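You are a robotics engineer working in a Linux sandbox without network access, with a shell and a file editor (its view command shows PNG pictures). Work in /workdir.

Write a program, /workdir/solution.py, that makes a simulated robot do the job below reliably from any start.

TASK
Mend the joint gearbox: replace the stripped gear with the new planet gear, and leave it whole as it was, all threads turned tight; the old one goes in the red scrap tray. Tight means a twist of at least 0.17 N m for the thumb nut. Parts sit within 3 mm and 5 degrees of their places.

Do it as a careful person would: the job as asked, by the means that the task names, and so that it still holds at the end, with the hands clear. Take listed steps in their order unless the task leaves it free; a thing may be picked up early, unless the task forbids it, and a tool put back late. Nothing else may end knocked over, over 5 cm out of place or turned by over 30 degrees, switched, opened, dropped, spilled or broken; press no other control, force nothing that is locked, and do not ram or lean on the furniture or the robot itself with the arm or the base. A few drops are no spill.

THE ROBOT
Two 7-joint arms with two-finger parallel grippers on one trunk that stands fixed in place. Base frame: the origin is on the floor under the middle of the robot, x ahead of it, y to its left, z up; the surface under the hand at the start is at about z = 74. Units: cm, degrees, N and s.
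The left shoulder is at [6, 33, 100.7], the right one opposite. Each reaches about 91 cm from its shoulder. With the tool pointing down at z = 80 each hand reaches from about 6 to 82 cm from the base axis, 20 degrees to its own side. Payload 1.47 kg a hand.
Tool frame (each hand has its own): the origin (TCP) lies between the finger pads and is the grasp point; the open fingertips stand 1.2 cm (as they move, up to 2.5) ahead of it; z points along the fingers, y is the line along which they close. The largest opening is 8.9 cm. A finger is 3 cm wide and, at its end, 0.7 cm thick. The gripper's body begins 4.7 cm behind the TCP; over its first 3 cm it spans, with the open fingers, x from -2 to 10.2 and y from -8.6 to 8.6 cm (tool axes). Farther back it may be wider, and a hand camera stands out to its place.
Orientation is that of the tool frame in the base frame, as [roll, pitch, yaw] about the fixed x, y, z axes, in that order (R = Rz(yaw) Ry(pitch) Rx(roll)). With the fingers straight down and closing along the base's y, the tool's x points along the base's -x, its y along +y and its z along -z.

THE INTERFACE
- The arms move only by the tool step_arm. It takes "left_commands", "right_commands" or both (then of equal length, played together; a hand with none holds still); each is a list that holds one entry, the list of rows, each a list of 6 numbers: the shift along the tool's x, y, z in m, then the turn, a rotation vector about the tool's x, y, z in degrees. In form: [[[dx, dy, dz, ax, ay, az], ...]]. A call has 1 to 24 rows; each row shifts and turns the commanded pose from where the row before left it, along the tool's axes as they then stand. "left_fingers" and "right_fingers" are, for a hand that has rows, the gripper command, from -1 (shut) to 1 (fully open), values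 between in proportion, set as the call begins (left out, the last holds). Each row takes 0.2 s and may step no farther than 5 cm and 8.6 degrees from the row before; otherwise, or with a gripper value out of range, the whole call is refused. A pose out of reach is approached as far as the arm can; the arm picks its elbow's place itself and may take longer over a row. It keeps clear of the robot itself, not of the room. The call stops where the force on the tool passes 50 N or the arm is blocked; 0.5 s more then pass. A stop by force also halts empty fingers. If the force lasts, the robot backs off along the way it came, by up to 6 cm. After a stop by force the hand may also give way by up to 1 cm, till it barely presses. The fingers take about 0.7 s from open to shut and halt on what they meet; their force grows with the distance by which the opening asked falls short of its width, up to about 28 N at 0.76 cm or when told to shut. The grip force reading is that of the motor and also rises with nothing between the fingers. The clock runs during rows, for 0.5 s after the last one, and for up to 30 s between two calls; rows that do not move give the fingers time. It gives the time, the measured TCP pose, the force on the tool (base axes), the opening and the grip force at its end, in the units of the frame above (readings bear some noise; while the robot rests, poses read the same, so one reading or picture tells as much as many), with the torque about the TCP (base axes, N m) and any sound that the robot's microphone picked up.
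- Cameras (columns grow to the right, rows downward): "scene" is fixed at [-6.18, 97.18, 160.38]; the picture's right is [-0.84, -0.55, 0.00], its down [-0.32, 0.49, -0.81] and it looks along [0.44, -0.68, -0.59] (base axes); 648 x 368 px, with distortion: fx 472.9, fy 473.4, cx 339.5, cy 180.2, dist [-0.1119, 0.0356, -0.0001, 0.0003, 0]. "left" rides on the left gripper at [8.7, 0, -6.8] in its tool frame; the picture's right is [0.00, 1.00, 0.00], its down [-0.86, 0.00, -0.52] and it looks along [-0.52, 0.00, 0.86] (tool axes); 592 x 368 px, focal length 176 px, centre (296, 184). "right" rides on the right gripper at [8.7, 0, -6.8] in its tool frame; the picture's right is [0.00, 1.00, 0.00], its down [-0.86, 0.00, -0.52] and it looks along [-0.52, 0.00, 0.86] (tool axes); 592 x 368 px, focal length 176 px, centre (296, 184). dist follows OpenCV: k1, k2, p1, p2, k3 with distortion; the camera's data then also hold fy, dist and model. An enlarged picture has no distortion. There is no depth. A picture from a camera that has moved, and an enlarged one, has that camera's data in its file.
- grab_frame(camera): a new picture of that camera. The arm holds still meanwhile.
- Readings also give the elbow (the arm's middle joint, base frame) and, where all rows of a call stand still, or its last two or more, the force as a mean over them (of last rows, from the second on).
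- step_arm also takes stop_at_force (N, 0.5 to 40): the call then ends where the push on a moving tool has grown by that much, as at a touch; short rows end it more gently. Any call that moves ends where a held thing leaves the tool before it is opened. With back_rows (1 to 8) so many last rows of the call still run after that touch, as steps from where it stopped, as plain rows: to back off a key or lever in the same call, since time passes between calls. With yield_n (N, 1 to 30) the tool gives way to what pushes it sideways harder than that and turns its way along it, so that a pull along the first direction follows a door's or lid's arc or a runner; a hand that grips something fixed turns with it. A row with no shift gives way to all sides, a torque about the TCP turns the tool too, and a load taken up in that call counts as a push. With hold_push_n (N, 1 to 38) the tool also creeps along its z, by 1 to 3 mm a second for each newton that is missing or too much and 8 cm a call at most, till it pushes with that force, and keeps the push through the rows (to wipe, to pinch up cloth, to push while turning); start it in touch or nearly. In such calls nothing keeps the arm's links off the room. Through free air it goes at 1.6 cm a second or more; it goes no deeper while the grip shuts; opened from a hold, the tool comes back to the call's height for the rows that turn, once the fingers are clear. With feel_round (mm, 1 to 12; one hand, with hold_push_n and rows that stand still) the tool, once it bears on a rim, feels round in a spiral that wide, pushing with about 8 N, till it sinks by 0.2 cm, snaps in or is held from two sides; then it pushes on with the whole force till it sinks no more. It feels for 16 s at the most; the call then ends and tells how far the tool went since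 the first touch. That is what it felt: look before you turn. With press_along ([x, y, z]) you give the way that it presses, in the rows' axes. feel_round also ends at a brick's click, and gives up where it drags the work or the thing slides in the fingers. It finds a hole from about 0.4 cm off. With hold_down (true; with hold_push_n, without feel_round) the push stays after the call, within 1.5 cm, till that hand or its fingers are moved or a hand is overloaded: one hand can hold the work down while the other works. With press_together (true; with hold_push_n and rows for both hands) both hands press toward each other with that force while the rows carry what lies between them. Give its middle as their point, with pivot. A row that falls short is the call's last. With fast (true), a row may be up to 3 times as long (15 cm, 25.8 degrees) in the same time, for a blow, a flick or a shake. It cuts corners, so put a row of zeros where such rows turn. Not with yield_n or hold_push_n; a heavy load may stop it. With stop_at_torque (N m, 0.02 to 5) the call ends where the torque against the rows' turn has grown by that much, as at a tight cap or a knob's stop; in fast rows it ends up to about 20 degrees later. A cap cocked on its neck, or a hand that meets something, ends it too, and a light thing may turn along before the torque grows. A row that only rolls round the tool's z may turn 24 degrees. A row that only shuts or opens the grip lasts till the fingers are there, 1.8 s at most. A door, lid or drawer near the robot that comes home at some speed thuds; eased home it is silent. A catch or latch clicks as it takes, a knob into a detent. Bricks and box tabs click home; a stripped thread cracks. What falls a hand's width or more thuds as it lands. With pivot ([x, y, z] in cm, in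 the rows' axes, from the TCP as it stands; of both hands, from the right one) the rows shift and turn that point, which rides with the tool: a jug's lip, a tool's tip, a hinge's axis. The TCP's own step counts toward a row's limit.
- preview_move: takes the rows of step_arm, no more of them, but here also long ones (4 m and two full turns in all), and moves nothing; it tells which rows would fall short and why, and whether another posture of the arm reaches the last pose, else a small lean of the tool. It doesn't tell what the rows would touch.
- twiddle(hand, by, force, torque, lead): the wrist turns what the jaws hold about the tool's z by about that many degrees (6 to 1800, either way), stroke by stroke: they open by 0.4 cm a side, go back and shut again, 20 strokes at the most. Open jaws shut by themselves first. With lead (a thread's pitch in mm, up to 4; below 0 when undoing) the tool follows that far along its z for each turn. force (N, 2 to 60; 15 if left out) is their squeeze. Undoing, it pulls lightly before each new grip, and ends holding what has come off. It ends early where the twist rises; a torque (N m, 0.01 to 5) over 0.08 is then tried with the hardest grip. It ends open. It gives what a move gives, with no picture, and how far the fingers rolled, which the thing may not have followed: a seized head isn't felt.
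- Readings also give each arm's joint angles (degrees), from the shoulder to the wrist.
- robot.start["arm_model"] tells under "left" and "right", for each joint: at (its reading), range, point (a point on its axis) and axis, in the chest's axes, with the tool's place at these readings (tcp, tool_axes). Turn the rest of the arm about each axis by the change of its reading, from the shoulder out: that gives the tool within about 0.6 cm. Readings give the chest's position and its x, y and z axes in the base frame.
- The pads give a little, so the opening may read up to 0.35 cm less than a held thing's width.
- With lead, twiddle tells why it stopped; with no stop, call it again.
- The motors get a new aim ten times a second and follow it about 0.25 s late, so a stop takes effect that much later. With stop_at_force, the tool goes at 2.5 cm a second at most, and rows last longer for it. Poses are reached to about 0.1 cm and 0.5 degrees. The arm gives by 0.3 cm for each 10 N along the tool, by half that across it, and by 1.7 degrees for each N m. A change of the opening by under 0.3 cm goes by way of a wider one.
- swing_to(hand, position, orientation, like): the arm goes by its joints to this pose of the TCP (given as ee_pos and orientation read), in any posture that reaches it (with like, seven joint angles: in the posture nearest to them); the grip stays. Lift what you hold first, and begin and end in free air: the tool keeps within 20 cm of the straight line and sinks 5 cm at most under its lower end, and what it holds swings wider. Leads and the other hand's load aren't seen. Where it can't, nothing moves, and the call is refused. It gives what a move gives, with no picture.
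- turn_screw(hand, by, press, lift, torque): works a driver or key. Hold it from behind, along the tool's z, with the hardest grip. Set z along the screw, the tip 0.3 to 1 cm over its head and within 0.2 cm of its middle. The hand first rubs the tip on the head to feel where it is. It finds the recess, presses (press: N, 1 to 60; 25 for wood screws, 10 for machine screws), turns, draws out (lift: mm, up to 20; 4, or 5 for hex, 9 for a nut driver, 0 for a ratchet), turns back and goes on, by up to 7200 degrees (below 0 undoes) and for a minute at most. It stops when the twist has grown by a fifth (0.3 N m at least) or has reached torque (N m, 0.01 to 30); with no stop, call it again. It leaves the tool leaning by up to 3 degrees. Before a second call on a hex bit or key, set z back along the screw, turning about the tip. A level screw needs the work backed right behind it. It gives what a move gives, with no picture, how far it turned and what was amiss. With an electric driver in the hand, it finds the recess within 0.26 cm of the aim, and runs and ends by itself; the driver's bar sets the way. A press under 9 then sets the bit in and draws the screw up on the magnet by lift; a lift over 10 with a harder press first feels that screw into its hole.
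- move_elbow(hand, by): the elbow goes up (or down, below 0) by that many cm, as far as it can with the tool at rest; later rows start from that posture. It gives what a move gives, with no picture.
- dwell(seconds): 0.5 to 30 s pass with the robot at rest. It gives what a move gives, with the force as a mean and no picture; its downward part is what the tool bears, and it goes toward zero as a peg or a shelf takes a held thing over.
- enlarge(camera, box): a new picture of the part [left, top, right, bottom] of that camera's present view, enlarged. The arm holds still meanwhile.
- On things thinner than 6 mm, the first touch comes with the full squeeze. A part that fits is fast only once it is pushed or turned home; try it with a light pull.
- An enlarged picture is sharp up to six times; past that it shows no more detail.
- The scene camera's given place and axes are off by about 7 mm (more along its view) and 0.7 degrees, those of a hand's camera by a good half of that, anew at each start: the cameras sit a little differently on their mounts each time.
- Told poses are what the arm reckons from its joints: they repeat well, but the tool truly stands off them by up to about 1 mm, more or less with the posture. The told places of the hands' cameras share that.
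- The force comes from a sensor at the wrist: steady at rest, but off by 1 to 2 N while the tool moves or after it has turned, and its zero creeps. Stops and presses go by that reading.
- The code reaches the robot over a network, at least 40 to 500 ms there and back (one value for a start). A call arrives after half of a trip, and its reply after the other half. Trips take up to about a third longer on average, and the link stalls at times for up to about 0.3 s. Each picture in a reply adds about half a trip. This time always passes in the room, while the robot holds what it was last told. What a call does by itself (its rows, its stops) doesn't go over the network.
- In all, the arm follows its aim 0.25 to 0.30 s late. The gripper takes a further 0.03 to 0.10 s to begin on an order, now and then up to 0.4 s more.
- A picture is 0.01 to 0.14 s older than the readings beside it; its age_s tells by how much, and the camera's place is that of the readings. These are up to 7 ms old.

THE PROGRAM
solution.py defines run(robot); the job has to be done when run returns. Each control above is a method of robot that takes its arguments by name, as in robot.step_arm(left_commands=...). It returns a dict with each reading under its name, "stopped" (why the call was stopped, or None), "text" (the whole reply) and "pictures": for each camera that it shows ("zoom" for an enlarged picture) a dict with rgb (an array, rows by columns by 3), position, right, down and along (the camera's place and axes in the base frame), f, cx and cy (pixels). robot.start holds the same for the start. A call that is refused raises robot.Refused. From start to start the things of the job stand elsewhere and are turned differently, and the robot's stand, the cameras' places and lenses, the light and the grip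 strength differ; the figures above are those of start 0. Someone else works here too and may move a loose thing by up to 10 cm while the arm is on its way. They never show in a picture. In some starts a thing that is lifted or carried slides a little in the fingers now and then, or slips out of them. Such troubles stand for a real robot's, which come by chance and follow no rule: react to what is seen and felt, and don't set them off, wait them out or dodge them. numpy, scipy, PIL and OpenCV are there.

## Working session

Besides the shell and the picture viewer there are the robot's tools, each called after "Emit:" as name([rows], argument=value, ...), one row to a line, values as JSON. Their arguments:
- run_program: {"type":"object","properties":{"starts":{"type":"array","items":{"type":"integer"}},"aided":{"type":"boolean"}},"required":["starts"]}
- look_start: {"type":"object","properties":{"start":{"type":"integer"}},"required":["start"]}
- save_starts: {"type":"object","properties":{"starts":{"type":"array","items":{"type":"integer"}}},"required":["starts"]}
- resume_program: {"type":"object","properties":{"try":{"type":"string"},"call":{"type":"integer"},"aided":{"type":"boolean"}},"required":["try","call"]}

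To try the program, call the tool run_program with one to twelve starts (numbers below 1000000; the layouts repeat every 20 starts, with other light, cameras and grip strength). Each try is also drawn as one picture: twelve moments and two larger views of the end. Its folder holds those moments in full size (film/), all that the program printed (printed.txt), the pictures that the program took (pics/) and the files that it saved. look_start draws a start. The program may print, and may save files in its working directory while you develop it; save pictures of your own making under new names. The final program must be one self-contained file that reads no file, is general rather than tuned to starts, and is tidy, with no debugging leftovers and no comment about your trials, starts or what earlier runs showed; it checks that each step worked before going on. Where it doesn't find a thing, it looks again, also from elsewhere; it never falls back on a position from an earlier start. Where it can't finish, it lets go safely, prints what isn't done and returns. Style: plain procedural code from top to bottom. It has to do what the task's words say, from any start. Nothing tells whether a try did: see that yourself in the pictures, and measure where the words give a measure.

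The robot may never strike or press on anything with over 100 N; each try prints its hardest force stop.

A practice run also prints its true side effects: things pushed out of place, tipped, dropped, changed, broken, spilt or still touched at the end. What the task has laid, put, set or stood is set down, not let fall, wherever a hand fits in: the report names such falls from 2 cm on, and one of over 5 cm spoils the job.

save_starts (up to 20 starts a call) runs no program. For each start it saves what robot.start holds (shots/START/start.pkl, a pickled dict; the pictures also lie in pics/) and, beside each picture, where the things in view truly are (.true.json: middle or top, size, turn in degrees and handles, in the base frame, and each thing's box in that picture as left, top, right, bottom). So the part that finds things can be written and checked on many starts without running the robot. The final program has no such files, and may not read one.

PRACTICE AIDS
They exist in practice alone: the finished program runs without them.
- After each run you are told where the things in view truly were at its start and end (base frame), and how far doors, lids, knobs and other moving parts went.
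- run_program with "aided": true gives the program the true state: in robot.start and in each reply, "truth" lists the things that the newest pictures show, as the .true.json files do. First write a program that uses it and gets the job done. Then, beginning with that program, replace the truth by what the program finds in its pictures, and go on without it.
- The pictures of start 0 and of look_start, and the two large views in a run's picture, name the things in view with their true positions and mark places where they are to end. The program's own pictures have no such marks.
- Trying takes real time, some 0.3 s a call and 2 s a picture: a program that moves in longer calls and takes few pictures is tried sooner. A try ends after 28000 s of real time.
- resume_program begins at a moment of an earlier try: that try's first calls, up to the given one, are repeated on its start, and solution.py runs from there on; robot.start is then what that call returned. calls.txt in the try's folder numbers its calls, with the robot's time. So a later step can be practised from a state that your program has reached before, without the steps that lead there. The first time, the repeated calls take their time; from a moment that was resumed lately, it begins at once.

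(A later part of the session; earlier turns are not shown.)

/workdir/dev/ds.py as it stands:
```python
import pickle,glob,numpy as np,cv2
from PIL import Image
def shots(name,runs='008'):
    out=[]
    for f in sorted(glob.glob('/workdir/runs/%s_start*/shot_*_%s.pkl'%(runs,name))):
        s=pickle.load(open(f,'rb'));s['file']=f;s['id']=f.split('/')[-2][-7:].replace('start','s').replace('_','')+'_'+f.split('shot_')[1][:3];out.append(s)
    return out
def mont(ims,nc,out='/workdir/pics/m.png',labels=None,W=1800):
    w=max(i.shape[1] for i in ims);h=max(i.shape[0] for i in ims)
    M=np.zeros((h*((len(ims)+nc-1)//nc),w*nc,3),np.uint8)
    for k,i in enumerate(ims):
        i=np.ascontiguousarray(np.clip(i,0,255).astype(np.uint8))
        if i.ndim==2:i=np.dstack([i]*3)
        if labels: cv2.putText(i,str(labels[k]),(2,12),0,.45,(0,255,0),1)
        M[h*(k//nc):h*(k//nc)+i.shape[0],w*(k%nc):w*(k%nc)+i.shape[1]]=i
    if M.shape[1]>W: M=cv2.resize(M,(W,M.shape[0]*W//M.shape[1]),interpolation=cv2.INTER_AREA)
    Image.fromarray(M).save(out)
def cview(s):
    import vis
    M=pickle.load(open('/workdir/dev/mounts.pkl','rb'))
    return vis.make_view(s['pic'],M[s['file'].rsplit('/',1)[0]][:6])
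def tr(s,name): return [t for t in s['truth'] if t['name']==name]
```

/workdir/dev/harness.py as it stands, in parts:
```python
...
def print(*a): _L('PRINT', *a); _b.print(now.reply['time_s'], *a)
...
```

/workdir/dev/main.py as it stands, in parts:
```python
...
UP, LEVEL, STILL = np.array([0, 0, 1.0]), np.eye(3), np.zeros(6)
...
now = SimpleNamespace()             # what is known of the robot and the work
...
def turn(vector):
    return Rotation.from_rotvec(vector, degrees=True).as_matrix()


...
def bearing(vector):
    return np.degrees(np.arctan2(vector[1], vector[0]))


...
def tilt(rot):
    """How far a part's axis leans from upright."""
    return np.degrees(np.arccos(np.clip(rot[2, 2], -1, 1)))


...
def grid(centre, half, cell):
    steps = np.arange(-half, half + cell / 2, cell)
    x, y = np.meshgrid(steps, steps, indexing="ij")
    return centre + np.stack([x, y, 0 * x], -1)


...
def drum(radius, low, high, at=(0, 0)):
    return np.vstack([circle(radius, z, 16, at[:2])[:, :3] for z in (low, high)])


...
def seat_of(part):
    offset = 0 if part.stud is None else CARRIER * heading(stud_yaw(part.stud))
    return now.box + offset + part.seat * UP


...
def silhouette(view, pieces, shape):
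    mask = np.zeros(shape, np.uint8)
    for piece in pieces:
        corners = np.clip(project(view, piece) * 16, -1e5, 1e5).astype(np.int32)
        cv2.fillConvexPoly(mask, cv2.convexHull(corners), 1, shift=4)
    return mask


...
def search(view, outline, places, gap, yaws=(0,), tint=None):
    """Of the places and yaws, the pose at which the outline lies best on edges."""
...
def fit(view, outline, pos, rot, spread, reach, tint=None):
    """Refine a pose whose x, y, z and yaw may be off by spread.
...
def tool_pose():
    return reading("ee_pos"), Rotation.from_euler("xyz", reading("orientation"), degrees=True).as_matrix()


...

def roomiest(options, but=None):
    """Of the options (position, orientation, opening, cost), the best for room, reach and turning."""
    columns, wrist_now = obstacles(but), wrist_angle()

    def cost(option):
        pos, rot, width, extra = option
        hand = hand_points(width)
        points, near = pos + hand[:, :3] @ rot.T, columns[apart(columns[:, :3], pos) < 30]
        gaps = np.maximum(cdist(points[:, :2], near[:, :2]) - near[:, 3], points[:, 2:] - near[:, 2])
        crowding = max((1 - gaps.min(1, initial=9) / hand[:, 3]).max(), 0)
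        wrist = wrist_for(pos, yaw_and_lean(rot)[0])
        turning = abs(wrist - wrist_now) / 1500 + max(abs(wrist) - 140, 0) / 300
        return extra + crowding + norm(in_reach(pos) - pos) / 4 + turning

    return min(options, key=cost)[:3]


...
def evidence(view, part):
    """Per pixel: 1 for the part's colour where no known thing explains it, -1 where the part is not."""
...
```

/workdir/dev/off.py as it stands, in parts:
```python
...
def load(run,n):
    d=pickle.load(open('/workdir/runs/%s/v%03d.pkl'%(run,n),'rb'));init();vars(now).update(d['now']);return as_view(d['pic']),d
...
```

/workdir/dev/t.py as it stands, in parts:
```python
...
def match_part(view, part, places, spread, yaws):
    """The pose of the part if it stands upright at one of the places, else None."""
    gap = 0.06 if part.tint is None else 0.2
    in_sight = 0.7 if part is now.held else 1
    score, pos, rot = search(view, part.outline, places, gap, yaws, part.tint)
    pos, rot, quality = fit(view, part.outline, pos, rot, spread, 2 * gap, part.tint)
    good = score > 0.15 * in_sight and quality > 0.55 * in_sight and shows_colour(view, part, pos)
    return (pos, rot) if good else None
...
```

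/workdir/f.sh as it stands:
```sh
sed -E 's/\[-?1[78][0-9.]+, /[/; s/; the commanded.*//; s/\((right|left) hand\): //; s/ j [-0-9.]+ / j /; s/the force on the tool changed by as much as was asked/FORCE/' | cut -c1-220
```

```bash
cd /workdir && for s in 11 29; do grep PIC runs/010_start$s/log.txt | tail -1 | grep -o "('thumb[^)]*)" ; done; cat > dev/lg.sh <<'EOF'
#!/bin/bash
# usage: lg.sh run 'from' 'to' [names regex]
python3 - "$@" <<'PY'
import sys,re
run,a,b=sys.argv[1:4]; keep=sys.argv[4] if len(sys.argv)>4 else 'zzz'
on=False
for l in open('/workdir/runs/%s/log.txt'%run):
    if not on and re.search(a,l): on=True
    elif on and re.search(b,l): print(l[:150].rstrip()); break
    if on:
        if 'PIC' in l: l=' '.join(l.split()[:4])+' '+' '.join(x for x in re.findall(r"\('[^)]*\)",l) if re.search(keep,x))
        if 'roomiest' in l or 'shows_colour True' in l or 'spot_tray True' in l: continue
        l=re.sub(r' j .* e [0-9.]*','',l).replace('; the commanded pose now lies on the row\'s line, as far along as the tool got','').replace('the force on the tool changed by as much as was asked','touch').replace(',','').replace("'",'').replace('<','').replace('  ',' ')
        print(l[:230].rstrip())
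PY
EOF
chmod +x dev/lg.sh; dev/lg.sh 010_start6 '> push_home new' '> put_on keeper' 'plane.*\[5[3-4]\.., -[78]'
```

```text
('thumb', [49.0, 5.6, 82.4], 116.0, 0)
('thumb', [42.9, 9.0, 82.4], 121.0, 0)
('thumb', [43.0, 2.0, 82.4], -172.0, 0)
('thumb', [34.1, -5.3, 82.5], 125.0, 0)
('thumb', [27.7, -2.4, 82.5], -55.0, 0)
('thumb', [28.4, -9.4, 82.5], -163.0, 0)
>> push_home new gear [53.56 -7.89 82.46] R(y93.4 t180.0) t 525.2 call 253
 M 254 526.8 r step [53.58 -7.91 86.94] [179.8 -0.4 93.3] F [0.1 0.1 -0.2] Mz 0.01 w 2.15
 M 255 530.0 r step [53.59 -7.98 84.87] [-179.8 0.0 93.2] F [0.1 -1.2 0.3] Mz 0.0 w 2.15 stopped in row 13 (right hand): touch
PIC 50 call 256 (plane [53.6 -8.0 82.3] 172.0 1)
 search (0.53219086[53.62 -8.18 80.81]R(y52.1 t0.0))
 fit ([53.61 -8.08 80.94]R(y52.1 t0.0)0.82)
 measure_grip None [53.62 -8.32 80.7 ]R(y52.1 t0.0)[0. 0. 1.] [-0.34 0.03 4.17] 1.0272137781532429
 height_left 2.40
PIC 51 call 257 (plane [53.6 -8.0 82.3] 172.0 1)
 search (0.4503004[ 55.89 -11.6  78.3 ]R(y0.0 t0.0))
 fit ([ 55.9 -11.57 78.3 ]R(y0.0 t0.0)0.56)
 box_in_place True
 M 258 539.2 r step [53.6 -8.28 82.2] [179.6 -1.1 92.2] F [0.0 0.0 0.3] Mz -0.01 w 2.15 the right tool went since the first touch: [0.01 -0.31 -2.68] stopped in row 3 (right hand): it sank and bears again or is held from two sides
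PIC 52 call 259 (plane [53.6 -8.2 79.6] 171.0 0)
 search (0.32795307[53.67 -8.66 77.93]R(y51.1 t0.0))
 fit ([53.68 -8.43 78.15]R(y51.1 t0.0)0.76)
 measure_grip None [53.68 -8.67 77.91]R(y51.1 t0.0)[0. 0. 1.] [-0.48 0.04 4.28] 1.0272137781532429
 height_left -0.39
 push_home None [53.68 -8.67 77.91]R(y51.1 t0.0)[0. 0. 1.]
 M 260 540.5 r step [53.6 -8.28 82.19] [179.6 -1.1 92.2] F [0.1 -0.4 -0.1] Mz 0.0 w 3.35
 M 261 543.3 r step [53.65 -8.31 87.11] [179.6 -1.1 92.2] F [0.1 0.2 0.1] Mz 0.0 w 3.4
 M 262 544.8 r step [56.02 -15.85 92.53] [-180.0 -0.2 92.2] F [0.1 0.0 -0.3] Mz 0.0 w 3.4
PIC 53 call 263 (plane [53.6 -8.2 79.6] 171.0 0)
 search (0.7330957[ 55.89 -11.6  78.3 ]R(y0.0 t0.0))
 fit ([ 55.9 -11.6 78.3]R(y0.0 t0.0)1.00)
 search (0.25665697[ 55.9 -11.6 78.3]R(y4.5 t0.0))
 fit ([ 55.9 -11.59 78.3 ]R(y4.3 t0.0)0.97)
 locate_box view [ 55.9 -11.59 78.3 ] 4.28
>> over_seat new gear t 544.8 call 263
 M 264 546.7 r step [54.16 -10.2 88.48] [-179.9 0.1 107.1] F [0.5 0.2 -0.1] Mz -0.02 w 8.85
PIC 54 call 265 (plane [53.6 -8.2 79.6] 171.0 0)
 search (0.39176092[53.62 -8.25 78.3 ]R(y4.3 t0.0))
 fit ([53.62 -8.13 78.52]R(y4.3 t0.0)0.85)
 over_seat 0.22 [53.62 -8.13 78.52]R(y4.3 t0.0)[0. 0. 1.]
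PRINT Trying to put on the new gear: the new gear is not on its seat.
> let_go t 546.7 call 265
 M 266 547.7 r step [54.18 -10.22 88.52] [-179.9 0.1 107.0] F [0.3 0.2 -0.1] Mz -0.01 w 8.85
 let_go None
> put_on new gear t 547.7 call 266
 M 267 549.4 r step [54.17 -10.22 102.05] [-180.0 0.1 107.0] F [0.2 0.0 0.0] Mz -0.02 w 8.88
 M 268 551.5 r swin [37.93 -5.99 112.98] [179.8 -0.1 -179.9] F [3.3 0.7 -0.1] Mz -0.11 w 8.85
PIC 55 call 269 (plane [53.6 -8.2 79.6] 171.0 0)
 survey None [ 55.9 -11.59 78.3 ] 4.28
 M 270 554.2 r step [59.77 -13.84 92.53] [-179.9 0.1 149.9] F [2.2 0.5 0.2] Mz -0.08 w 8.85
PIC 56 call 271 (plane [53.6 -8.2 79.6] 171.0 0)
 search (0.7339989[ 55.9 -11.59 78.3 ]R(y0.0 t0.0))
 fit ([ 55.91 -11.55 78.3 ]R(y0.0 t0.0)1.00)
 search (0.2746851[ 55.91 -11.55 78.3 ]R(y4.3 t0.0))
 fit ([ 55.93 -11.54 78.3 ]R(y4.4 t0.0)0.93)
 locate_box view [ 55.93 -11.54 78.3 ] 4.4
>> over_seat new gear t 554.2 call 271
 M 272 556.0 r step [55.5 -8.75 88.66] [-179.9 0.1 165.2] F [2.4 0.5 0.1] Mz -0.1 w 8.88
PIC 57 call 273 (plane [53.6 -8.2 79.6] 171.0 0)
 search (0.34794292[53.64 -8.2 78.25]R(y4.4 t0.0))
 fit ([53.64 -8.19 78.3 ]R(y4.4 t0.0)0.84)
 over_seat -0.00 [53.64 -8.19 78.3 ]R(y4.4 t0.0)[0. 0. 1.]
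 M 274 557.2 r step [55.51 -8.78 88.65] [-179.9 0.1 165.1] F [2.9 0.3 0.2] Mz -0.09 w 8.88
 M 275 558.9 r step [58.96 -14.56 92.5] [180.0 0.1 134.8] F [1.1 0.2 -0.2] Mz -0.06 w 8.85
PIC 58 call 276 (plane [53.6 -8.2 79.6] 171.0 0)
 search (0.74389493[ 55.93 -11.54 78.3 ]R(y0.0 t0.0))
 fit ([ 55.92 -11.57 78.3 ]R(y0.0 t0.0)1.00)
 search (0.27739397[ 55.92 -11.57 78.3 ]R(y4.4 t0.0))
 fit ([ 55.92 -11.57 78.3 ]R(y4.4 t0.0)0.90)
 locate_box view [ 55.92 -11.57 78.3 ] 4.42
>> over_seat new gear t 558.9 call 276
 M 277 560.6 r step [55.32 -9.15 88.57] [-179.9 -0.1 150.1] F [2.1 0.5 0.0] Mz -0.08 w 8.85
PIC 59 call 278 (plane [53.6 -8.2 79.6] 171.0 0)
 search (0.35761234[53.64 -8.23 78.3 ]R(y4.4 t0.0))
 fit ([53.55 -8.18 78.49]R(y4.4 t0.0)0.88)
 over_seat 0.19 [53.55 -8.18 78.49]R(y4.4 t0.0)[0. 0. 1.]
 put_on None [53.55 -8.18 78.49]R(y4.4 t0.0)[0. 0. 1.]
> let_go t 560.6 call 278
 M 279 561.7 r step [55.35 -9.17 88.6] [-179.9 -0.1 150.0] F [2.2 0.4 0.0] Mz -0.08 w 8.85
 let_go None
> put_on keeper plate t 561.7 call 279
```

```bash
cd /workdir && dev/lg.sh 010_start39 '> pick second thumb' 'PRINT.*met some' 'thumb.*(79\.|8[013-9]\.|9[0-9]\..\])' | grep -v "search (\|fit (" | cut -c1-170
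```

```text
>>> pick second thumb nut t 781.3 call 324
 M 325 783.5 r step [39.5 2.49 87.2] [-179.8 0.0 -165.3] F [-0.6 0.2 3.0] Mz -0.04 w 3.63
 M 326 789.3 r step [39.43 2.52 77.58] [179.8 0.0 -165.2] F [-0.3 -0.1 -0.2] Mz 0.0 w 3.63
 M 327 790.9 r step [39.42 2.52 76.79] [179.7 0.0 -165.2] F [0.1 0.2 -0.1] Mz 0.01 w 3.63
 M 328 792.3 r step [39.42 2.51 76.79] [179.8 0.0 -165.2] F [0.2 0.1 0.0] Mz 0.0 w 2.38
 pick None [39.45 2.51 74. ]R(y-0.0 t0.0)[0. 0. 1.]
PIC 65 call 329
 measure_grip None [39.51 2.56 74. ]R(y-0.0 t0.0)[0. 0. 1.] [-0.1  0.01 2.79] 0.9915840530386129
 fetch None [39.51 2.56 74. ]R(y-0.0 t0.0)[0. 0. 1.]
 M 330 799.0 r step [39.48 2.48 87.31] [179.7 0.0 -165.2] F [-0.2 0.1 0.1] Mz -0.02 w 0.0 stopped in row 23 (right hand): the held thing left the tool; the commanded pose
PRINT Trying to put on the second thumb nut: the second thumb nut slipped out of the fingers.
> let_go t 799.0 call 330
 M 331 800.4 r step [39.48 2.48 87.31] [179.7 0.0 -165.2] F [-0.2 0.1 0.2] Mz -0.01 w 1.19
 let_go None
> put_on second thumb nut t 800.4 call 331
 M 332 802.4 r step [39.46 2.49 102.05] [179.6 -0.1 -165.2] F [0.0 0.1 -0.2] Mz 0.0 w 8.84
 M 333 803.9 r swin [38.02 -6.02 113.02] [179.8 0.3 -179.8] F [0.1 -0.2 0.1] Mz 0.01 w 8.84
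PIC 66 call 334
 survey None [ 42.8 -13.37 78.3 ] 3.46
>> fetch second thumb nut t 803.9 call 334
>>> find second thumb nut t 803.9 call 334
>>>> stands_near second thumb nut [39.56 2.53 84.52] t 803.9 call 334
 M 335 807.2 r step [39.42 2.48 86.96] [-179.8 -0.2 179.9] F [-0.2 0.1 0.1] Mz 0.0 w 8.84
PIC 67 call 336
 stands_near False [39.56 2.53 84.52]R(y-0.0 t0.1)[ 0. -0. 1.]
 M 337 810.3 r step [46.59 -15.56 92.6] [179.8 -0.1 150.1] F [-0.2 -0.3 -0.7] Mz 0.0 w 8.84
PIC 68 call 338
 locate_box view [ 42.87 -13.34 78.3 ] 3.34
 sightings ()
 M 339 812.9 r step [46.55 -15.48 101.95] [179.9 -0.1 150.2] F [0.4 0.2 -0.6] Mz 0.0 w 8.84
 M 340 814.5 r swin [37.94 -5.94 113.06] [179.9 0.0 -179.9] F [-0.4 -0.1 0.1] Mz -0.02 w 8.84
PIC 69 call 341
 survey None [ 42.87 -13.34 78.3 ] 3.34
 M 342 816.6 r step [37.95 -6.0 112.97] [179.9 0.1 -179.9] F [0.1 -0.2 -0.1] Mz 0.0 w 8.84
 M 343 817.8 r swin [37.95 -6.0 112.97] [179.9 0.1 -179.9] F [0.1 -0.2 0.0] Mz 0.0 w 8.84
PIC 70 call 344
 sightings ([39.3 12.18 75. ][ 49.23 -42.24 75. ])
>>>> stands_near second thumb nut [39.3 12.18 75. ] t 817.8 call 344
 M 345 821.6 r step [39.34 12.18 87.07] [-179.8 0.0 -165.1] F [-0.2 0.1 0.0] Mz -0.01 w 8.84
PIC 71 call 346
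 stands_near True [38.85 12.17 74. ]R(y1.2 t0.0)[0. 0. 1.]
 find True [38.85 12.17 74. ]R(y1.2 t0.0)[0. 0. 1.]
>>> pick second thumb nut t 821.6 call 346
 M 347 827.2 r step [38.85 12.15 87.08] [-179.9 -0.1 60.0] F [0.5 -0.3 -1.9] Mz 0.03 w 3.6
 M 348 832.9 r step [38.81 12.13 77.67] [-179.9 -0.1 60.1] F [-0.3 -0.2 0.0] Mz 0.01 w 3.6
 M 349 834.5 r step [38.8 12.11 76.9] [-179.9 -0.1 60.1] F [0.1 0.3 0.0] Mz 0.0 w 3.6
 M 350 835.9 r step [38.8 12.12 76.94] [-179.9 -0.1 60.1] F [0.0 0.4 0.3] Mz -0.01 w 2.64
 pick None [38.85 12.17 74. ]R(y1.2 t0.0)[0. 0. 1.]
PIC 72 call 351
 measure_grip None [38.97 12.26 74. ]R(y1.2 t0.0)[0. 0. 1.] [0.2 0.08 2.94] 0.977242911937681
 fetch None [38.97 12.26 74. ]R(y1.2 t0.0)[0. 0. 1.]
 M 352 842.2 r step [38.79 12.18 87.52] [-179.9 -0.1 60.1] F [0.1 -0.5 -0.3] Mz -0.01 w 2.64
 M 353 846.4 r step [39.13 -15.6 92.47] [179.9 0.1 30.1] F [0.5 0.0 -0.6] Mz 0.01 w 2.64
PIC 73 call 354 (thumb [39.3 -15.7 90.7] 160.0 90)
 locate_box view [ 42.8 -13.35 78.3 ] 3.4
 M 355 852.4 r step [40.78 -9.95 87.54] [179.8 0.2 -176.5] F [-0.7 0.0 1.4] Mz -0.02 w 2.64
PIC 74 call 356 (thumb [40.7 -9.8 85.7] -47.0 90)
 box_in_place True
PIC 75 call 357 (thumb [40.7 -9.8 85.7] -47.0 90)
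 measure_grip None [40.36 -9.84 84.75]R(y124.6 t0.0)[0. 0. 1.] [0.42 0.13 2.79] 0.977242911937681
 M 358 855.1 r step [41.07 -10.15 87.11] [179.9 -0.3 -176.1] F [-0.3 0.2 1.5] Mz -0.03 w 2.64
 M 359 857.1 r step [40.99 -10.01 85.73] [-179.8 0.3 -176.6] F [-0.1 0.0 -0.5] Mz -0.01 w 2.64
 M 360 859.0 r step [41.0 -10.02 85.37] [-179.8 0.3 -176.6] F [0.0 0.3 0.2] Mz -0.01 w 2.64 stopped in row 5 (right hand): touch
 lower 0.27
>> screw_on second thumb nut t 859.0 call 360
 M 361 862.6 r step [40.98 -10.04 85.37] [-179.8 0.0 -116.4] F [0.7 -0.8 1.7] Mz 0.03 w 2.64
 M 362 867.2 r step [41.0 -10.09 85.26] [-179.9 -0.1 -176.2] F [0.1 0.0 0.1] Mz 0.01 w 3.4
 M 363 868.8 r step [41.01 -10.11 85.26] [-179.9 -0.1 -176.3] F [0.0 -0.1 0.2] Mz 0.0 w 0.0
PRINT Trying to put on the second thumb nut: the fingers did not close on the second thumb nut.
> let_go t 868.8 call 363
 M 364 870.7 r step [41.01 -10.11 85.26] [-179.9 -0.1 -176.3] F [0.2 -0.2 0.2] Mz 0.0 w 1.19
 M 365 872.7 r step [40.96 -10.05 87.07] [180.0 -0.1 -176.3] F [0.2 0.0 -0.1] Mz 0.01 w 1.19
 let_go None
> put_on second thumb nut t 872.7 call 365
 M 366 874.6 r step [40.89 -10.06 101.98] [180.0 -0.1 -176.3] F [0.0 0.2 -0.2] Mz 0.0 w 8.88
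 M 367 876.2 r swin [38.0 -5.96 113.01] [179.8 0.0 -179.7] F [-0.3 0.1 -0.5] Mz -0.01 w 8.88
PIC 76 call 368 (thumb [38.7 -14.2 79.2] -90.0 180)
 survey None [ 42.8 -13.35 78.3 ] 3.4
 M 369 879.6 r step [46.42 -15.66 92.47] [-179.8 0.1 150.1] F [0.2 0.2 -0.9] Mz 0.02 w 8.88
PIC 77 call 370 (thumb [38.7 -14.2 79.2] -90.0 180)
 locate_box view [ 42.86 -13.33 78.3 ] 3.34
>> over_seat second thumb nut t 879.6 call 370
 M 371 882.3 r step [41.71 -11.71 88.62] [-180.0 -0.2 119.9] F [0.7 -0.3 -1.6] Mz 0.02 w 8.88
PIC 78 call 372 (thumb [38.7 -14.2 79.2] -90.0 180)
 over_seat None [40.58 -9.93 82.58]R(y124.5 t0.4)[-0.  0.01 1. ]
>> fetch second thumb nut t 882.3 call 372
>>> find second thumb nut t 882.3 call 372
 M 373 884.6 r step [44.97 -16.99 92.56] [180.0 0.3 119.9] F [0.5 0.1 -1.5] Mz 0.02 w 8.88
PIC 79 call 374 (thumb [38.7 -14.2 79.2] -90.0 180)
 locate_box view [ 42.85 -13.37 78.3 ] 3.31
 sightings ([ 38.8 -13.9 80.3])
>>>> lies_near second thumb nut [ 38.8 -13.9 80.3] t 884.6 call 374
 M 375 889.0 r step [35.44 -4.26 91.29] [-179.9 0.1 -149.8] F [0.2 -0.4 0.2] Mz -0.01 w 8.88
PIC 80 call 376 (thumb [38.7 -14.2 79.2] -90.0 180)
 M 377 891.7 r step [43.21 -11.42 91.3] [179.9 -0.1 -149.6] F [0.0 -0.3 0.4] Mz -0.01 w 8.88
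PIC 81 call 378 (thumb [38.7 -14.2 79.2] -90.0 180)
 M 379 898.1 r step [44.39 -16.71 91.27] [-180.0 0.1 22.1] F [0.7 -0.6 -2.2] Mz 0.04 w 8.88
 M 380 903.7 r step [45.49 -21.48 91.26] [179.9 0.1 -149.7] F [0.5 -0.2 -0.7] Mz 0.0 w 8.88
PIC 82 call 381 (thumb [38.7 -14.2 79.2] -90.0 180)
 M 382 906.0 r step [35.33 -15.93 91.34] [179.8 -0.1 -149.8] F [0.1 -0.4 -0.8] Mz 0.01 w 8.88
PIC 83 call 383 (thumb [38.7 -14.2 79.2] -90.0 180)
 lies_near True [ 39.08 -13.27 79.12]R(y129.0 t102.8)[-0.36 -0.91 -0.22]
 find False [ 39.08 -13.27 79.12]R(y129.0 t102.8)[-0.36 -0.91 -0.22]
>>> pick second thumb nut t 906.0 call 383
 M 384 914.1 r step [39.6 -14.98 87.31] [-166.3 24.4 -15.9] F [0.3 -0.6 -2.1] Mz -0.02 w 2.67
 M 385 917.7 r step [39.55 -14.88 83.16] [-166.1 24.1 -15.8] F [-1.2 0.3 -0.3] Mz 0.0 w 2.67 stopped in row 13 (right hand): touch
PRINT Trying to put on the second thumb nut: the fingers met something on their way to the second thumb nut.
```

```bash
cd /workdir && dev/lg.sh 010_start39 'PIC 71' 'PIC 76' | grep "search (\|fit (\|PIC"; cd dev; cat > t2.py <<'EOF'
from off import *
ims=[];L=[]
for n in (71,72,75,79,80,81,82,83,70):
    v,d=load('010_start39',n)
    ims.append(v['image']);L.append(n)
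mont(ims,3,labels=L)
EOF
python3 t2.py
```

```text
PIC 71 call 346
 search (0.19157848[38.83 12.2 74. ]R(y0.0 t0.0))
 fit ([38.85 12.17 74. ]R(y1.2 t0.0)0.61)
PIC 72 call 351
 search (0.14502166[38.85 12.05 73.8 ]R(y1.2 t0.0))
 fit ([38.88 12.1 73.83]R(y1.2 t0.0)0.51)
PIC 73 call 354
 search (0.67260784[ 42.67 -13.34 78.3 ]R(y0.0 t0.0))
 fit ([ 42.82 -13.35 78.3 ]R(y0.0 t0.0)0.93)
 search (0.33395573[ 42.82 -13.35 78.3 ]R(y3.3 t0.0))
 fit ([ 42.8 -13.35 78.3 ]R(y3.4 t0.0)1.00)
PIC 74 call 356
 search (0.44933307[ 42.8 -13.35 78.3 ]R(y0.0 t0.0))
 fit ([ 42.83 -13.35 78.3 ]R(y0.0 t0.0)0.77)
PIC 75 call 357
 search (0.11583235[40.52 -9.81 84.6 ]R(y124.6 t0.0))
 fit ([40.54 -9.83 84.59]R(y124.6 t0.0)0.55)
  PIC 76 call 368 ('joint', [42.8, -13.3, 78.2], -86.0, 0) ('plane', [46.9, -13.1, 79.6], 4.0, 0) ('plane', [40.6, -10.0, 79.6], 172.0, 0) ('plane', [
```

View /workdir/pics/m.png

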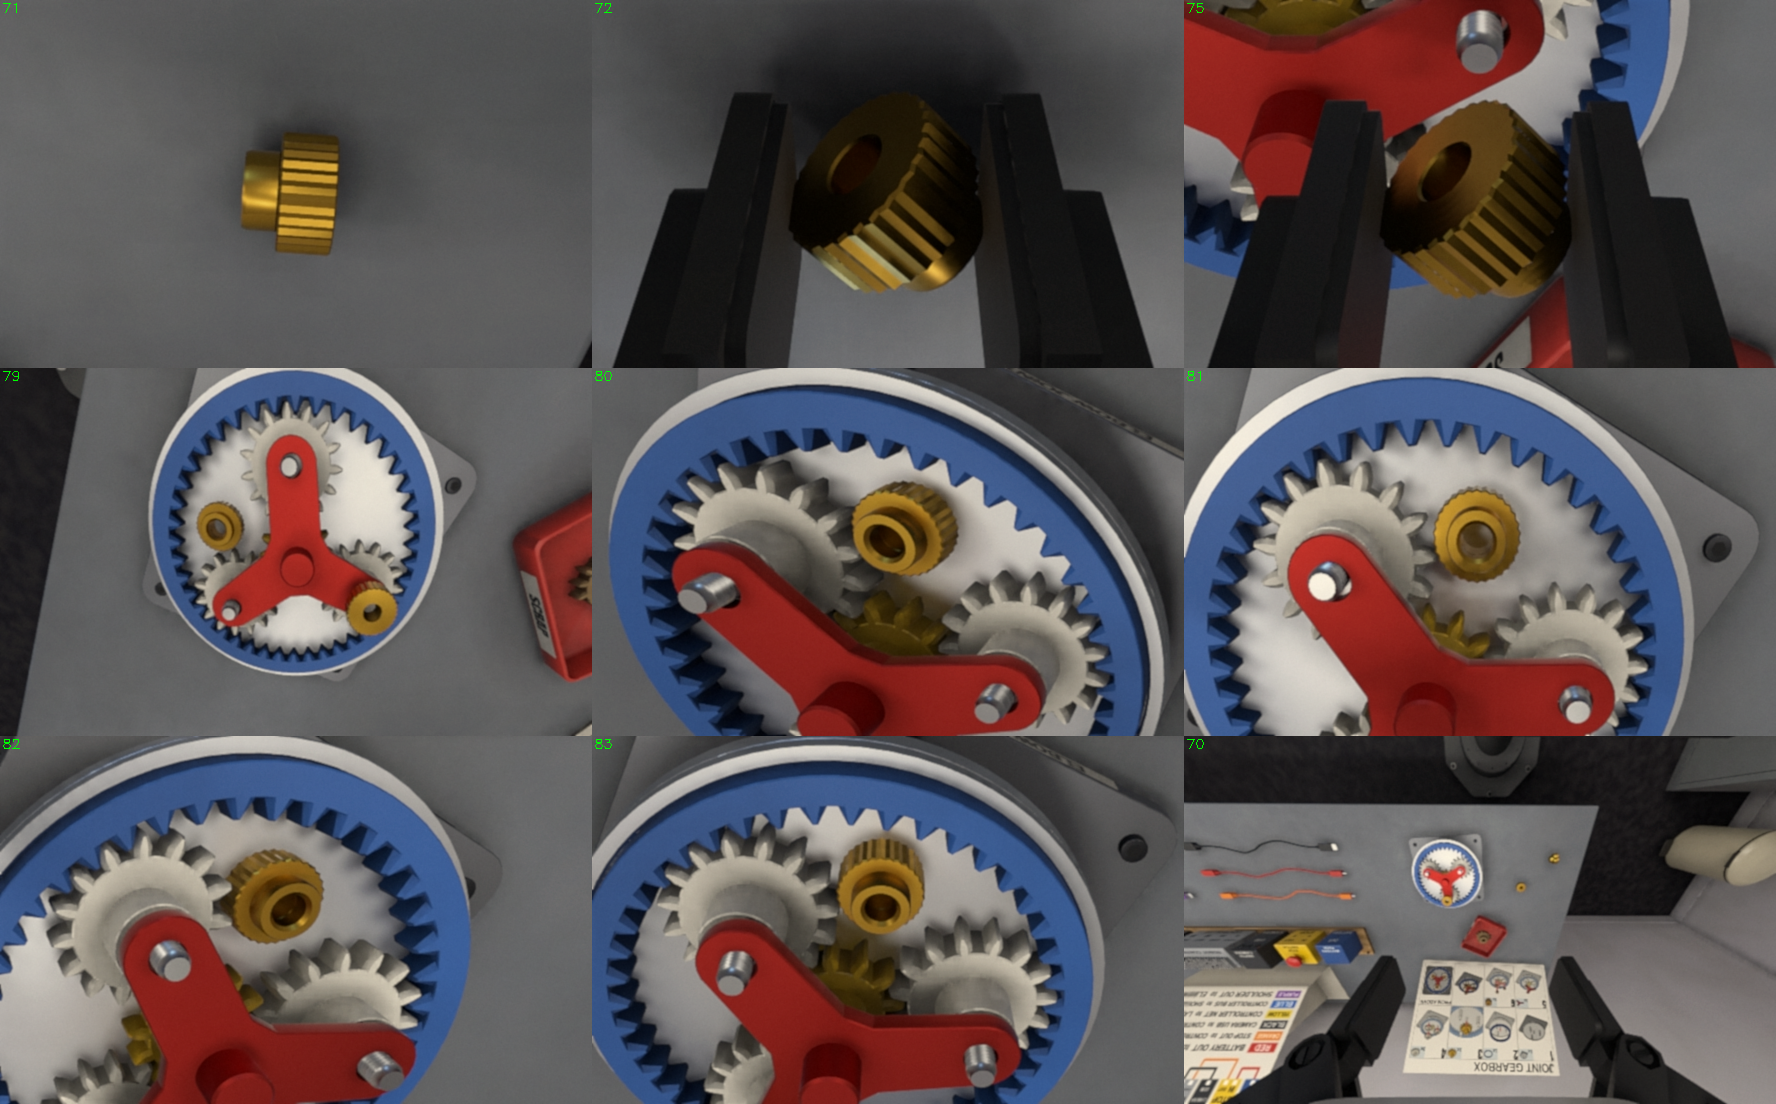

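```bash
cd /workdir && cat > dev/stats.py <<'EOF'
import re,glob,collections,sys,pickle,numpy as np
D=collections.defaultdict(list)
for f in sorted(glob.glob('/workdir/runs/%s_start*/log.txt'%sys.argv[1])):
    L=open(f).read().split('\n');part=None;pic=0
    for i,l in enumerate(L):
        m=re.match(r'> (take_off|put_on|scrap) (\w+ \w+)',l)
        if m: part='nut' if 'thumb' in m[2] else m[2]
        if l.startswith('  PIC'): pic=int(l.split()[1]);pi=i
        if l.startswith('  PIC') and 'search' in L[i+1] and 'fit' in L[i+2]:
            st=pickle.load(open(f.replace('log.txt','v%03d.pkl'%pic),'rb'))['stack']
            s=float(re.search(r'search \(([-\d.e]+)',L[i+1])[1]);q=float(L[i+2].rstrip(') ').split(',')[-1])
            k=(st[-1],part if st[-1] not in('locate_box','calibrate','box_in_place') else '')
            D[k].append((s,q,f.split('/')[-2][9:],pic))
for k,v in sorted(D.items()):
    print(k,len(v),'score',['%.2f %s/%d'%(x[0],x[2],x[3]) for x in sorted(v)[:3]],'med %.2f'%np.median([x[0] for x in v]),'| q',['%.2f %s/%d'%(x[1],x[2],x[3]) for x in sorted(v,key=lambda x:x[1])[:3]],'med %.2f'%np.median([x[1] for x in v]))
EOF
python3 dev/stats.py 010 | tr -d "',"
```

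```text
(box_in_place ) 66 score [0.37 16/86 0.38 12/82 0.40 29/72] med 0.49 | q [0.56 6/51 0.57 34/41 0.61 24/82] med 0.74
(calibrate ) 160 score [0.44 39/6 0.48 39/7 0.48 6/7] med 0.66 | q [0.76 39/6 0.78 39/8 0.79 39/7] med 0.97
(fetch keeper plate) 13 score [0.40 0/56 0.41 33/69 0.42 2/54] med 0.46 | q [0.62 15/48 0.63 0/56 0.63 39/48] med 0.66
(fetch new gear) 12 score [0.34 0/45 0.36 6/46 0.38 11/45] med 0.41 | q [0.77 2/45 0.81 0/45 0.83 29/36] med 0.86
(fetch nut) 36 score [0.15 39/72 0.42 2/79 0.47 2/71] med 0.52 | q [0.51 39/72 0.87 11/72 0.89 29/54] med 0.98
(height_left keeper plate) 13 score [0.27 0/60 0.28 2/58 0.29 33/73] med 0.33 | q [0.45 0/60 0.50 16/63 0.51 11/59] med 0.55
(height_left new gear) 18 score [0.16 11/49 0.17 34/43 0.17 0/51] med 0.24 | q [0.61 0/51 0.67 33/52 0.70 11/49] med 0.79
(locate_box ) 203 score [0.54 39/49 0.58 11/56 0.60 0/57] med 0.69 | q [0.82 11/56 0.82 39/49 0.84 33/70] med 0.96
(over_seat keeper plate) 24 score [0.53 15/54 0.54 15/27 0.55 16/65] med 0.59 | q [0.78 2/26 0.79 0/26 0.79 15/54] med 0.85
(over_seat new gear) 16 score [0.29 29/42 0.29 15/45 0.32 2/51] med 0.36 | q [0.77 15/45 0.77 34/45 0.80 39/45] med 0.87
(over_seat nut) 73 score [0.06 39/78 0.16 16/73 0.23 15/70] med 0.40 | q [0.32 39/78 0.90 34/25 0.92 15/19] med 0.98
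(over_seat stripped gear) 12 score [0.26 29/30 0.30 15/31 0.31 34/33] med 0.34 | q [0.62 11/39 0.69 15/31 0.69 6/39] med 0.74
(put_on keeper plate) 12 score [0.35 0/59 0.38 2/57 0.39 33/72] med 0.42 | q [0.58 0/59 0.62 11/58 0.64 33/72] med 0.68
(put_on new gear) 12 score [0.29 0/48 0.29 11/48 0.36 16/48] med 0.39 | q [0.74 16/48 0.79 2/48 0.80 11/48] med 0.84
(put_on nut) 35 score [0.12 39/75 0.42 12/75 0.44 29/65] med 0.48 | q [0.55 39/75 0.91 29/73 0.93 11/75] med 0.97
(stands_near keeper plate) 27 score [0.19 33/66 0.64 33/68 0.64 15/28] med 0.73 | q [0.40 33/66 0.97 15/47 0.98 6/61] med 1.00
(stands_near new gear) 12 score [0.59 0/44 0.61 33/45 0.61 2/44] med 0.62 | q [0.95 29/35 0.95 33/45 0.95 39/38] med 0.96
(stands_near nut) 73 score [0.02 39/67 0.19 39/71 0.46 16/19] med 0.58 | q [0.07 39/67 0.61 39/71 0.87 12/63] med 0.94
```

```bash
cd /workdir/dev && cat > t2.py <<'EOF'
from off import *
ims=[];L=[]
for n in (80,81,82,83):
    v,d=load('010_start39',n)
    p=now.nuts[1]
    e=evidence(v,p)
    ims+= [(e+1)*127];L.append(n)
print([(q.name,q.pos,q.mounted) for q in now.parts])
mont(ims,4,labels=L)
EOF
python3 t2.py; ./lg.sh 010_start39 'PIC 83' 'END' | grep "lies_near\|sightings"
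```

```text
[('stripped gear', array([62.72, -4.48, 74.85]), False), ('new gear', array([40.63, -9.99, 78.31]), True), ('keeper plate', array([ 42.85, -13.37,  81.03]), True), ('first thumb nut', array([ 46.89, -13.14,  81.46]), True), ('second thumb nut', array([40.58, -9.93, 82.58]), False), ('third thumb nut', array([46.5 ,  5.05, 74.  ]), False)]
 lies_near True [ 39.08 -13.27 79.12]R(y129.0 t102.8)[-0.36 -0.91 -0.22]
 sightings ([ 38.71 -13.98 80.3 ])
>>>> lies_near second thumb nut [ 38.71 -13.98 80.3 ] t 931.9 call 392
 lies_near True [ 39.19 -13.33 79.16]R(y2.9 t104.9)[-0.47 -0.85 -0.26]
 sightings ([ 38.67 -13.97 80.3 ])
>>>> lies_near second thumb nut [ 38.67 -13.97 80.3 ] t 978.4 call 410
 lies_near True [ 39.1 -13.3  79.13]R(y4.6 t102.5)[-0.42 -0.88 -0.22]
 sightings ([ 38.68 -13.98 80.3 ])
>>>> lies_near second thumb nut [ 38.68 -13.98 80.3 ] t 1025.6 call 428
 lies_near True [ 38.99 -13.25 79.09]R(y123.4 t100.1)[-0.29 -0.94 -0.17]
```

View /workdir/pics/m.png

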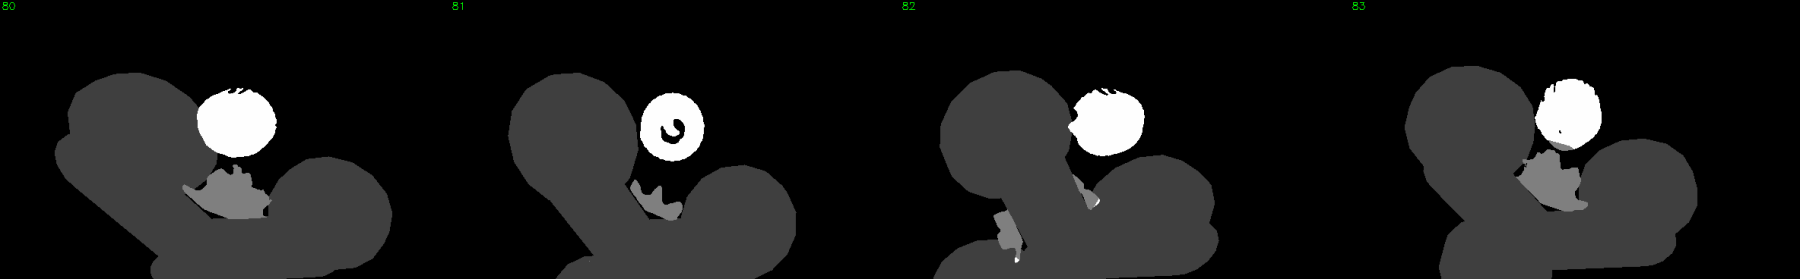

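```bash
cd /workdir/dev && cat > t2.py <<'EOF'
from off import *
seen=[]
for n in (80,81,82,83):
    view,d=load('010_start39',n)
    part=now.nuts[1]
    weights = cv2.resize(evidence(view, part), None, fx=0.5, fy=0.5, interpolation=cv2.INTER_AREA)
    seen.append(({**view, "f": view["f"] / 2, "centre": view["centre"] / 2 - 0.25}, weights))
import time
for R in (1.2,1.15,1.1):
    part.solid=[drum(R,0.7,1.8),drum(R-0.4,0,0.7)]
    def overlap(middle, rot):
        pos = middle - rot[:, 2] * part.height / 2
        masks = [silhouette(view, [pos + piece @ rot.T for piece in part.solid], w.shape) for view, w in seen]
        areas = [cv2.countNonZero(mask) for mask in masks]
        return sum(cv2.mean(w, mask)[0] * area for (_, w), mask, area in zip(seen, masks, areas)), sum(areas)
    def climb(middle, rot, sizes,k=15):
        score = overlap(middle, rot)
        for size in sizes:
            trial = middle + now.random.normal(0, 0.3 * size, 3), turn(now.random.normal(0, k * size, 3)) @ rot
            result = overlap(*trial)
            if result > score:
                score, (middle, rot) = result, trial
        return score, middle, rot
    print(R,sum(np.maximum(w,0).sum() for _,w in seen))
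    for lean,spin in [(0,0),(180,0)]+[(90,s) for s in range(0,360,60)]:
        s,m,r=climb(np.array([38.7,-14.2,79.2]),turn(spin*UP)@turn([0,lean,0]),np.geomspace(.6,.05,400),5)
        print('  ',lean,spin,round(s[0]),s[1],m,round(tilt(r)))
EOF
python3 t2.py
```

```text
1.2 6215.25
   0 0 5359 7377 [ 38.81 -14.18  78.44] 6
   180 0 5368 7408 [ 38.75 -14.18  79.13] 174
   90 0 5164 7145 [ 38.6  -14.17  78.9 ] 97
   90 60 5133 6630 [ 38.65 -14.28  78.9 ] 82
   90 120 5124 6777 [ 38.85 -14.28  78.81] 95
   90 180 5140 7037 [ 38.81 -14.17  79.  ] 86
   90 240 5220 6605 [ 38.78 -14.08  78.95] 106
   90 300 5221 7031 [ 38.65 -14.02  78.82] 103
1.15 6215.25
   0 0 5722 6919 [ 38.77 -14.19  78.53] 6
   180 0 5722 6931 [ 38.71 -14.18  79.2 ] 175
   90 0 5287 6841 [ 38.58 -14.17  78.87] 100
   90 60 5151 6281 [ 38.68 -14.26  78.93] 75
   90 120 5260 6534 [ 38.83 -14.3   78.83] 99
   90 180 5218 6571 [ 38.79 -14.2   79.06] 87
   90 240 5230 6349 [ 38.75 -14.1   79.02] 105
   90 300 5292 6523 [ 38.66 -14.05  78.9 ] 96
1.1 6215.25
   0 0 5813 6542 [ 38.69 -14.12  78.64] 9
   180 0 5829 6580 [ 38.71 -14.19  79.28] 174
   90 0 5194 6091 [ 38.57 -14.11  78.88] 87
   90 60 5232 6466 [ 38.61 -14.29  78.95] 97
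   90 120 5265 6209 [ 38.82 -14.31  78.9 ] 100
   90 180 5177 6092 [ 38.82 -14.18  79.03] 90
   90 240 5106 6071 [ 38.77 -14.07  79.04] 92
   90 300 5173 6269 [ 38.65 -14.06  79.01] 76
```

```bash
cd /workdir/dev && cat > t2.py <<'EOF'
from off import *
import os
for run in sorted(glob.glob('/workdir/runs/010_*')):
    r=run.split('/')[-1];out=[];g=None
    for f in sorted(glob.glob(run+'/v*.pkl')):
        n=int(f[-7:-4]);view,d=load(r,n);st=d['stack'][-1]
        if st=='fetch':
            p=now.held
            pose=match_part(view,p,grid(p.pos,0.3,0.06),(1,1,0,0 if p.tint is None else 5),[bearing(p.rot[:,0])])
            if pose is None: continue
            t,R=tool_pose();g=(pose[0]-t)@R
            out.append('\n  %s grip %s'%(p.name[:5],g))
        elif st in('put_on','height_left') and now.held:
            p=now.held;t,R=tool_pose();pos=t+R@g
            sc,q,rot=search(view,p.outline,pos+np.outer(np.arange(-1.2,.4,.05),UP),0.06 if p.tint is None else .2,[bearing(p.rot[:,0])],p.tint)
            q,rot,qual=fit(view,p.outline,q,rot,(0,0,1,0 if p.tint is None else 5),0.12 if p.tint is None else .4,p.tint)
            out.append('| dz %.2f q %.2f h %.2f'%(q[2]-pos[2],qual,q[2]-seat_of(p)[2]))
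    print(r,' '.join(o for o in ' '.join(out).split('\n') if 'new' in o or 'keep' in o or 'first' in o))
EOF
python3 t2.py
```

```text
010_start0   new g grip [-0.08 -0.03  3.95] | dz -0.02 q 0.72 h 6.20 | dz -0.01 q 0.70 h 2.56 | dz -0.04 q 0.82 h -0.03    keepe grip [ 0.   -0.04  3.39] | dz 0.00 q 0.60 h 3.73 | dz -0.01 q 0.46 h 0.07    first grip [ 0.06 -0.02  2.95] | dz 0.07 q 0.49 h 3.20 
010_start11   new g grip [-0.01 -0.03  3.85] | dz 0.06 q 0.74 h 6.26 | dz 0.10 q 0.79 h 0.11    keepe grip [0.08 0.02 3.38] | dz -0.02 q 0.56 h 3.66 | dz -0.01 q 0.47 h 0.06    first grip [0.05 0.01 2.93] | dz 0.00 q 0.92 h 3.07 
010_start12   new g grip [0.04 0.04 4.14] | dz 0.01 q 0.85 h 6.17 | dz 0.08 q 0.86 h 0.03    keepe grip [0.   0.05 3.31] | dz 0.05 q 0.82 h 3.74 | dz -0.01 q 0.54 h 0.08    first grip [0.03 0.01 3.03] | dz 0.01 q 0.77 h 3.13 
010_start15   new g grip [-0.2  -0.08  3.95] | dz -0.01 q 0.81 h 6.13 | dz -0.01 q 0.72 h 2.52 | dz 0.11 q 0.69 h 0.07    keepe grip [-0.01 -0.    3.41] | dz -0.40 q 0.66 h 3.26 | dz -0.38 q 0.51 h 0.14    first grip [-0.1  -0.03  2.92] | dz -0.07 q 0.83 h 2.94 
010_start16   new g grip [0.04 0.12 4.04] | dz 0.05 q 0.77 h 6.29 | dz 0.03 q 0.70 h 3.96 | dz 0.02 q 0.42 h 1.32 | dz 0.13 q 0.54 h 0.12    keepe grip [-0.06  0.01  3.44] | dz -0.05 q 0.59 h 3.72 | dz -0.00 q 0.51 h 0.09    first grip [-0.03  0.04  2.98] | dz -0.04 q 0.79 h 3.08 
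010_start2   new g grip [-0.04 -0.01  3.88] | dz -0.05 q 0.79 h 6.15 | dz 0.04 q 0.62 h 0.04    keepe grip [0.   0.07 3.34] | dz 0.09 q 0.51 h 3.75 | dz 0.05 q 0.47 h 0.14    first grip [0.03 0.04 2.75] | dz 0.03 q 0.67 h 3.00 
010_start24   new g grip [-0.02  0.02  3.93] | dz 0.02 q 0.85 h 6.22 | dz 0.01 q 0.75 h 0.01    keepe grip [-0.06 -0.    3.39] | dz 0.05 q 0.69 h 3.69 | dz 0.01 q 0.57 h 0.10    first grip [0.08 0.01 2.98] | dz -0.02 q 0.76 h 3.12 
010_start29   new g grip [-0.03  0.06  4.07] | dz 0.09 q 0.80 h 6.28 | dz 0.06 q 0.82 h 0.04    keepe grip [-0.03  0.03  3.35] | dz -0.42 q 0.57 h 3.26 | dz -0.50 q 0.52 h 0.07    first grip [-0.06  0.03  2.91] | dz -0.01 q 0.77 h 3.05 
010_start33   new g grip [ 0.   -0.02  3.8 ] | dz 0.07 q 0.76 h 6.36 | dz 0.01 q 0.64 h 4.03 | dz 0.09 q 0.68 h 0.07    keepe grip [-0.05 -0.03  3.42]    keepe grip [-0.09 -0.04  3.37] | dz 0.00 q 0.58 h 3.74 | dz -0.01 q 0.36 h 0.06    first grip [-0.01 -0.    3.01] | dz 0.13 q 0.80 h 3.22 
010_start34   new g grip [-0.11 -0.06  3.94] | dz 0.04 q 0.43 h 6.24 | dz 0.04 q 0.68 h 0.05    keepe grip [ 0.07 -0.01  3.42] | dz 0.09 q 0.57 h 3.86 | dz 0.11 q 0.57 h 0.19    first grip [0.04 0.03 3.03] | dz -0.01 q 0.93 h 3.15 
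010_start39   new g grip [0.   0.02 3.92] | dz 0.03 q 0.82 h 6.19 | dz 0.02 q 0.71 h 0.03    keepe grip [ 0.19 -0.02  3.37] | dz 0.08 q 0.63 h 3.74 | dz 0.05 q 0.51 h 0.14    first grip [0.02 0.   2.97] | dz 0.05 q 0.97 h 3.13 
010_start6   new g grip [-0.02  0.03  3.89] | dz 0.07 q 0.83 h 6.24 | dz 0.03 q 0.84 h 2.71 | dz 0.07 q 0.71 h 0.08    keepe grip [-0.12 -0.01  3.4 ] | dz 0.00 q 0.75 h 3.77 | dz -0.02 q 0.63 h 1.26 | dz 0.10 q 0.62 h 0.14    first grip [-0.08  0.03  2.99] | dz -0.05 q 0.93 h 3.03 
```

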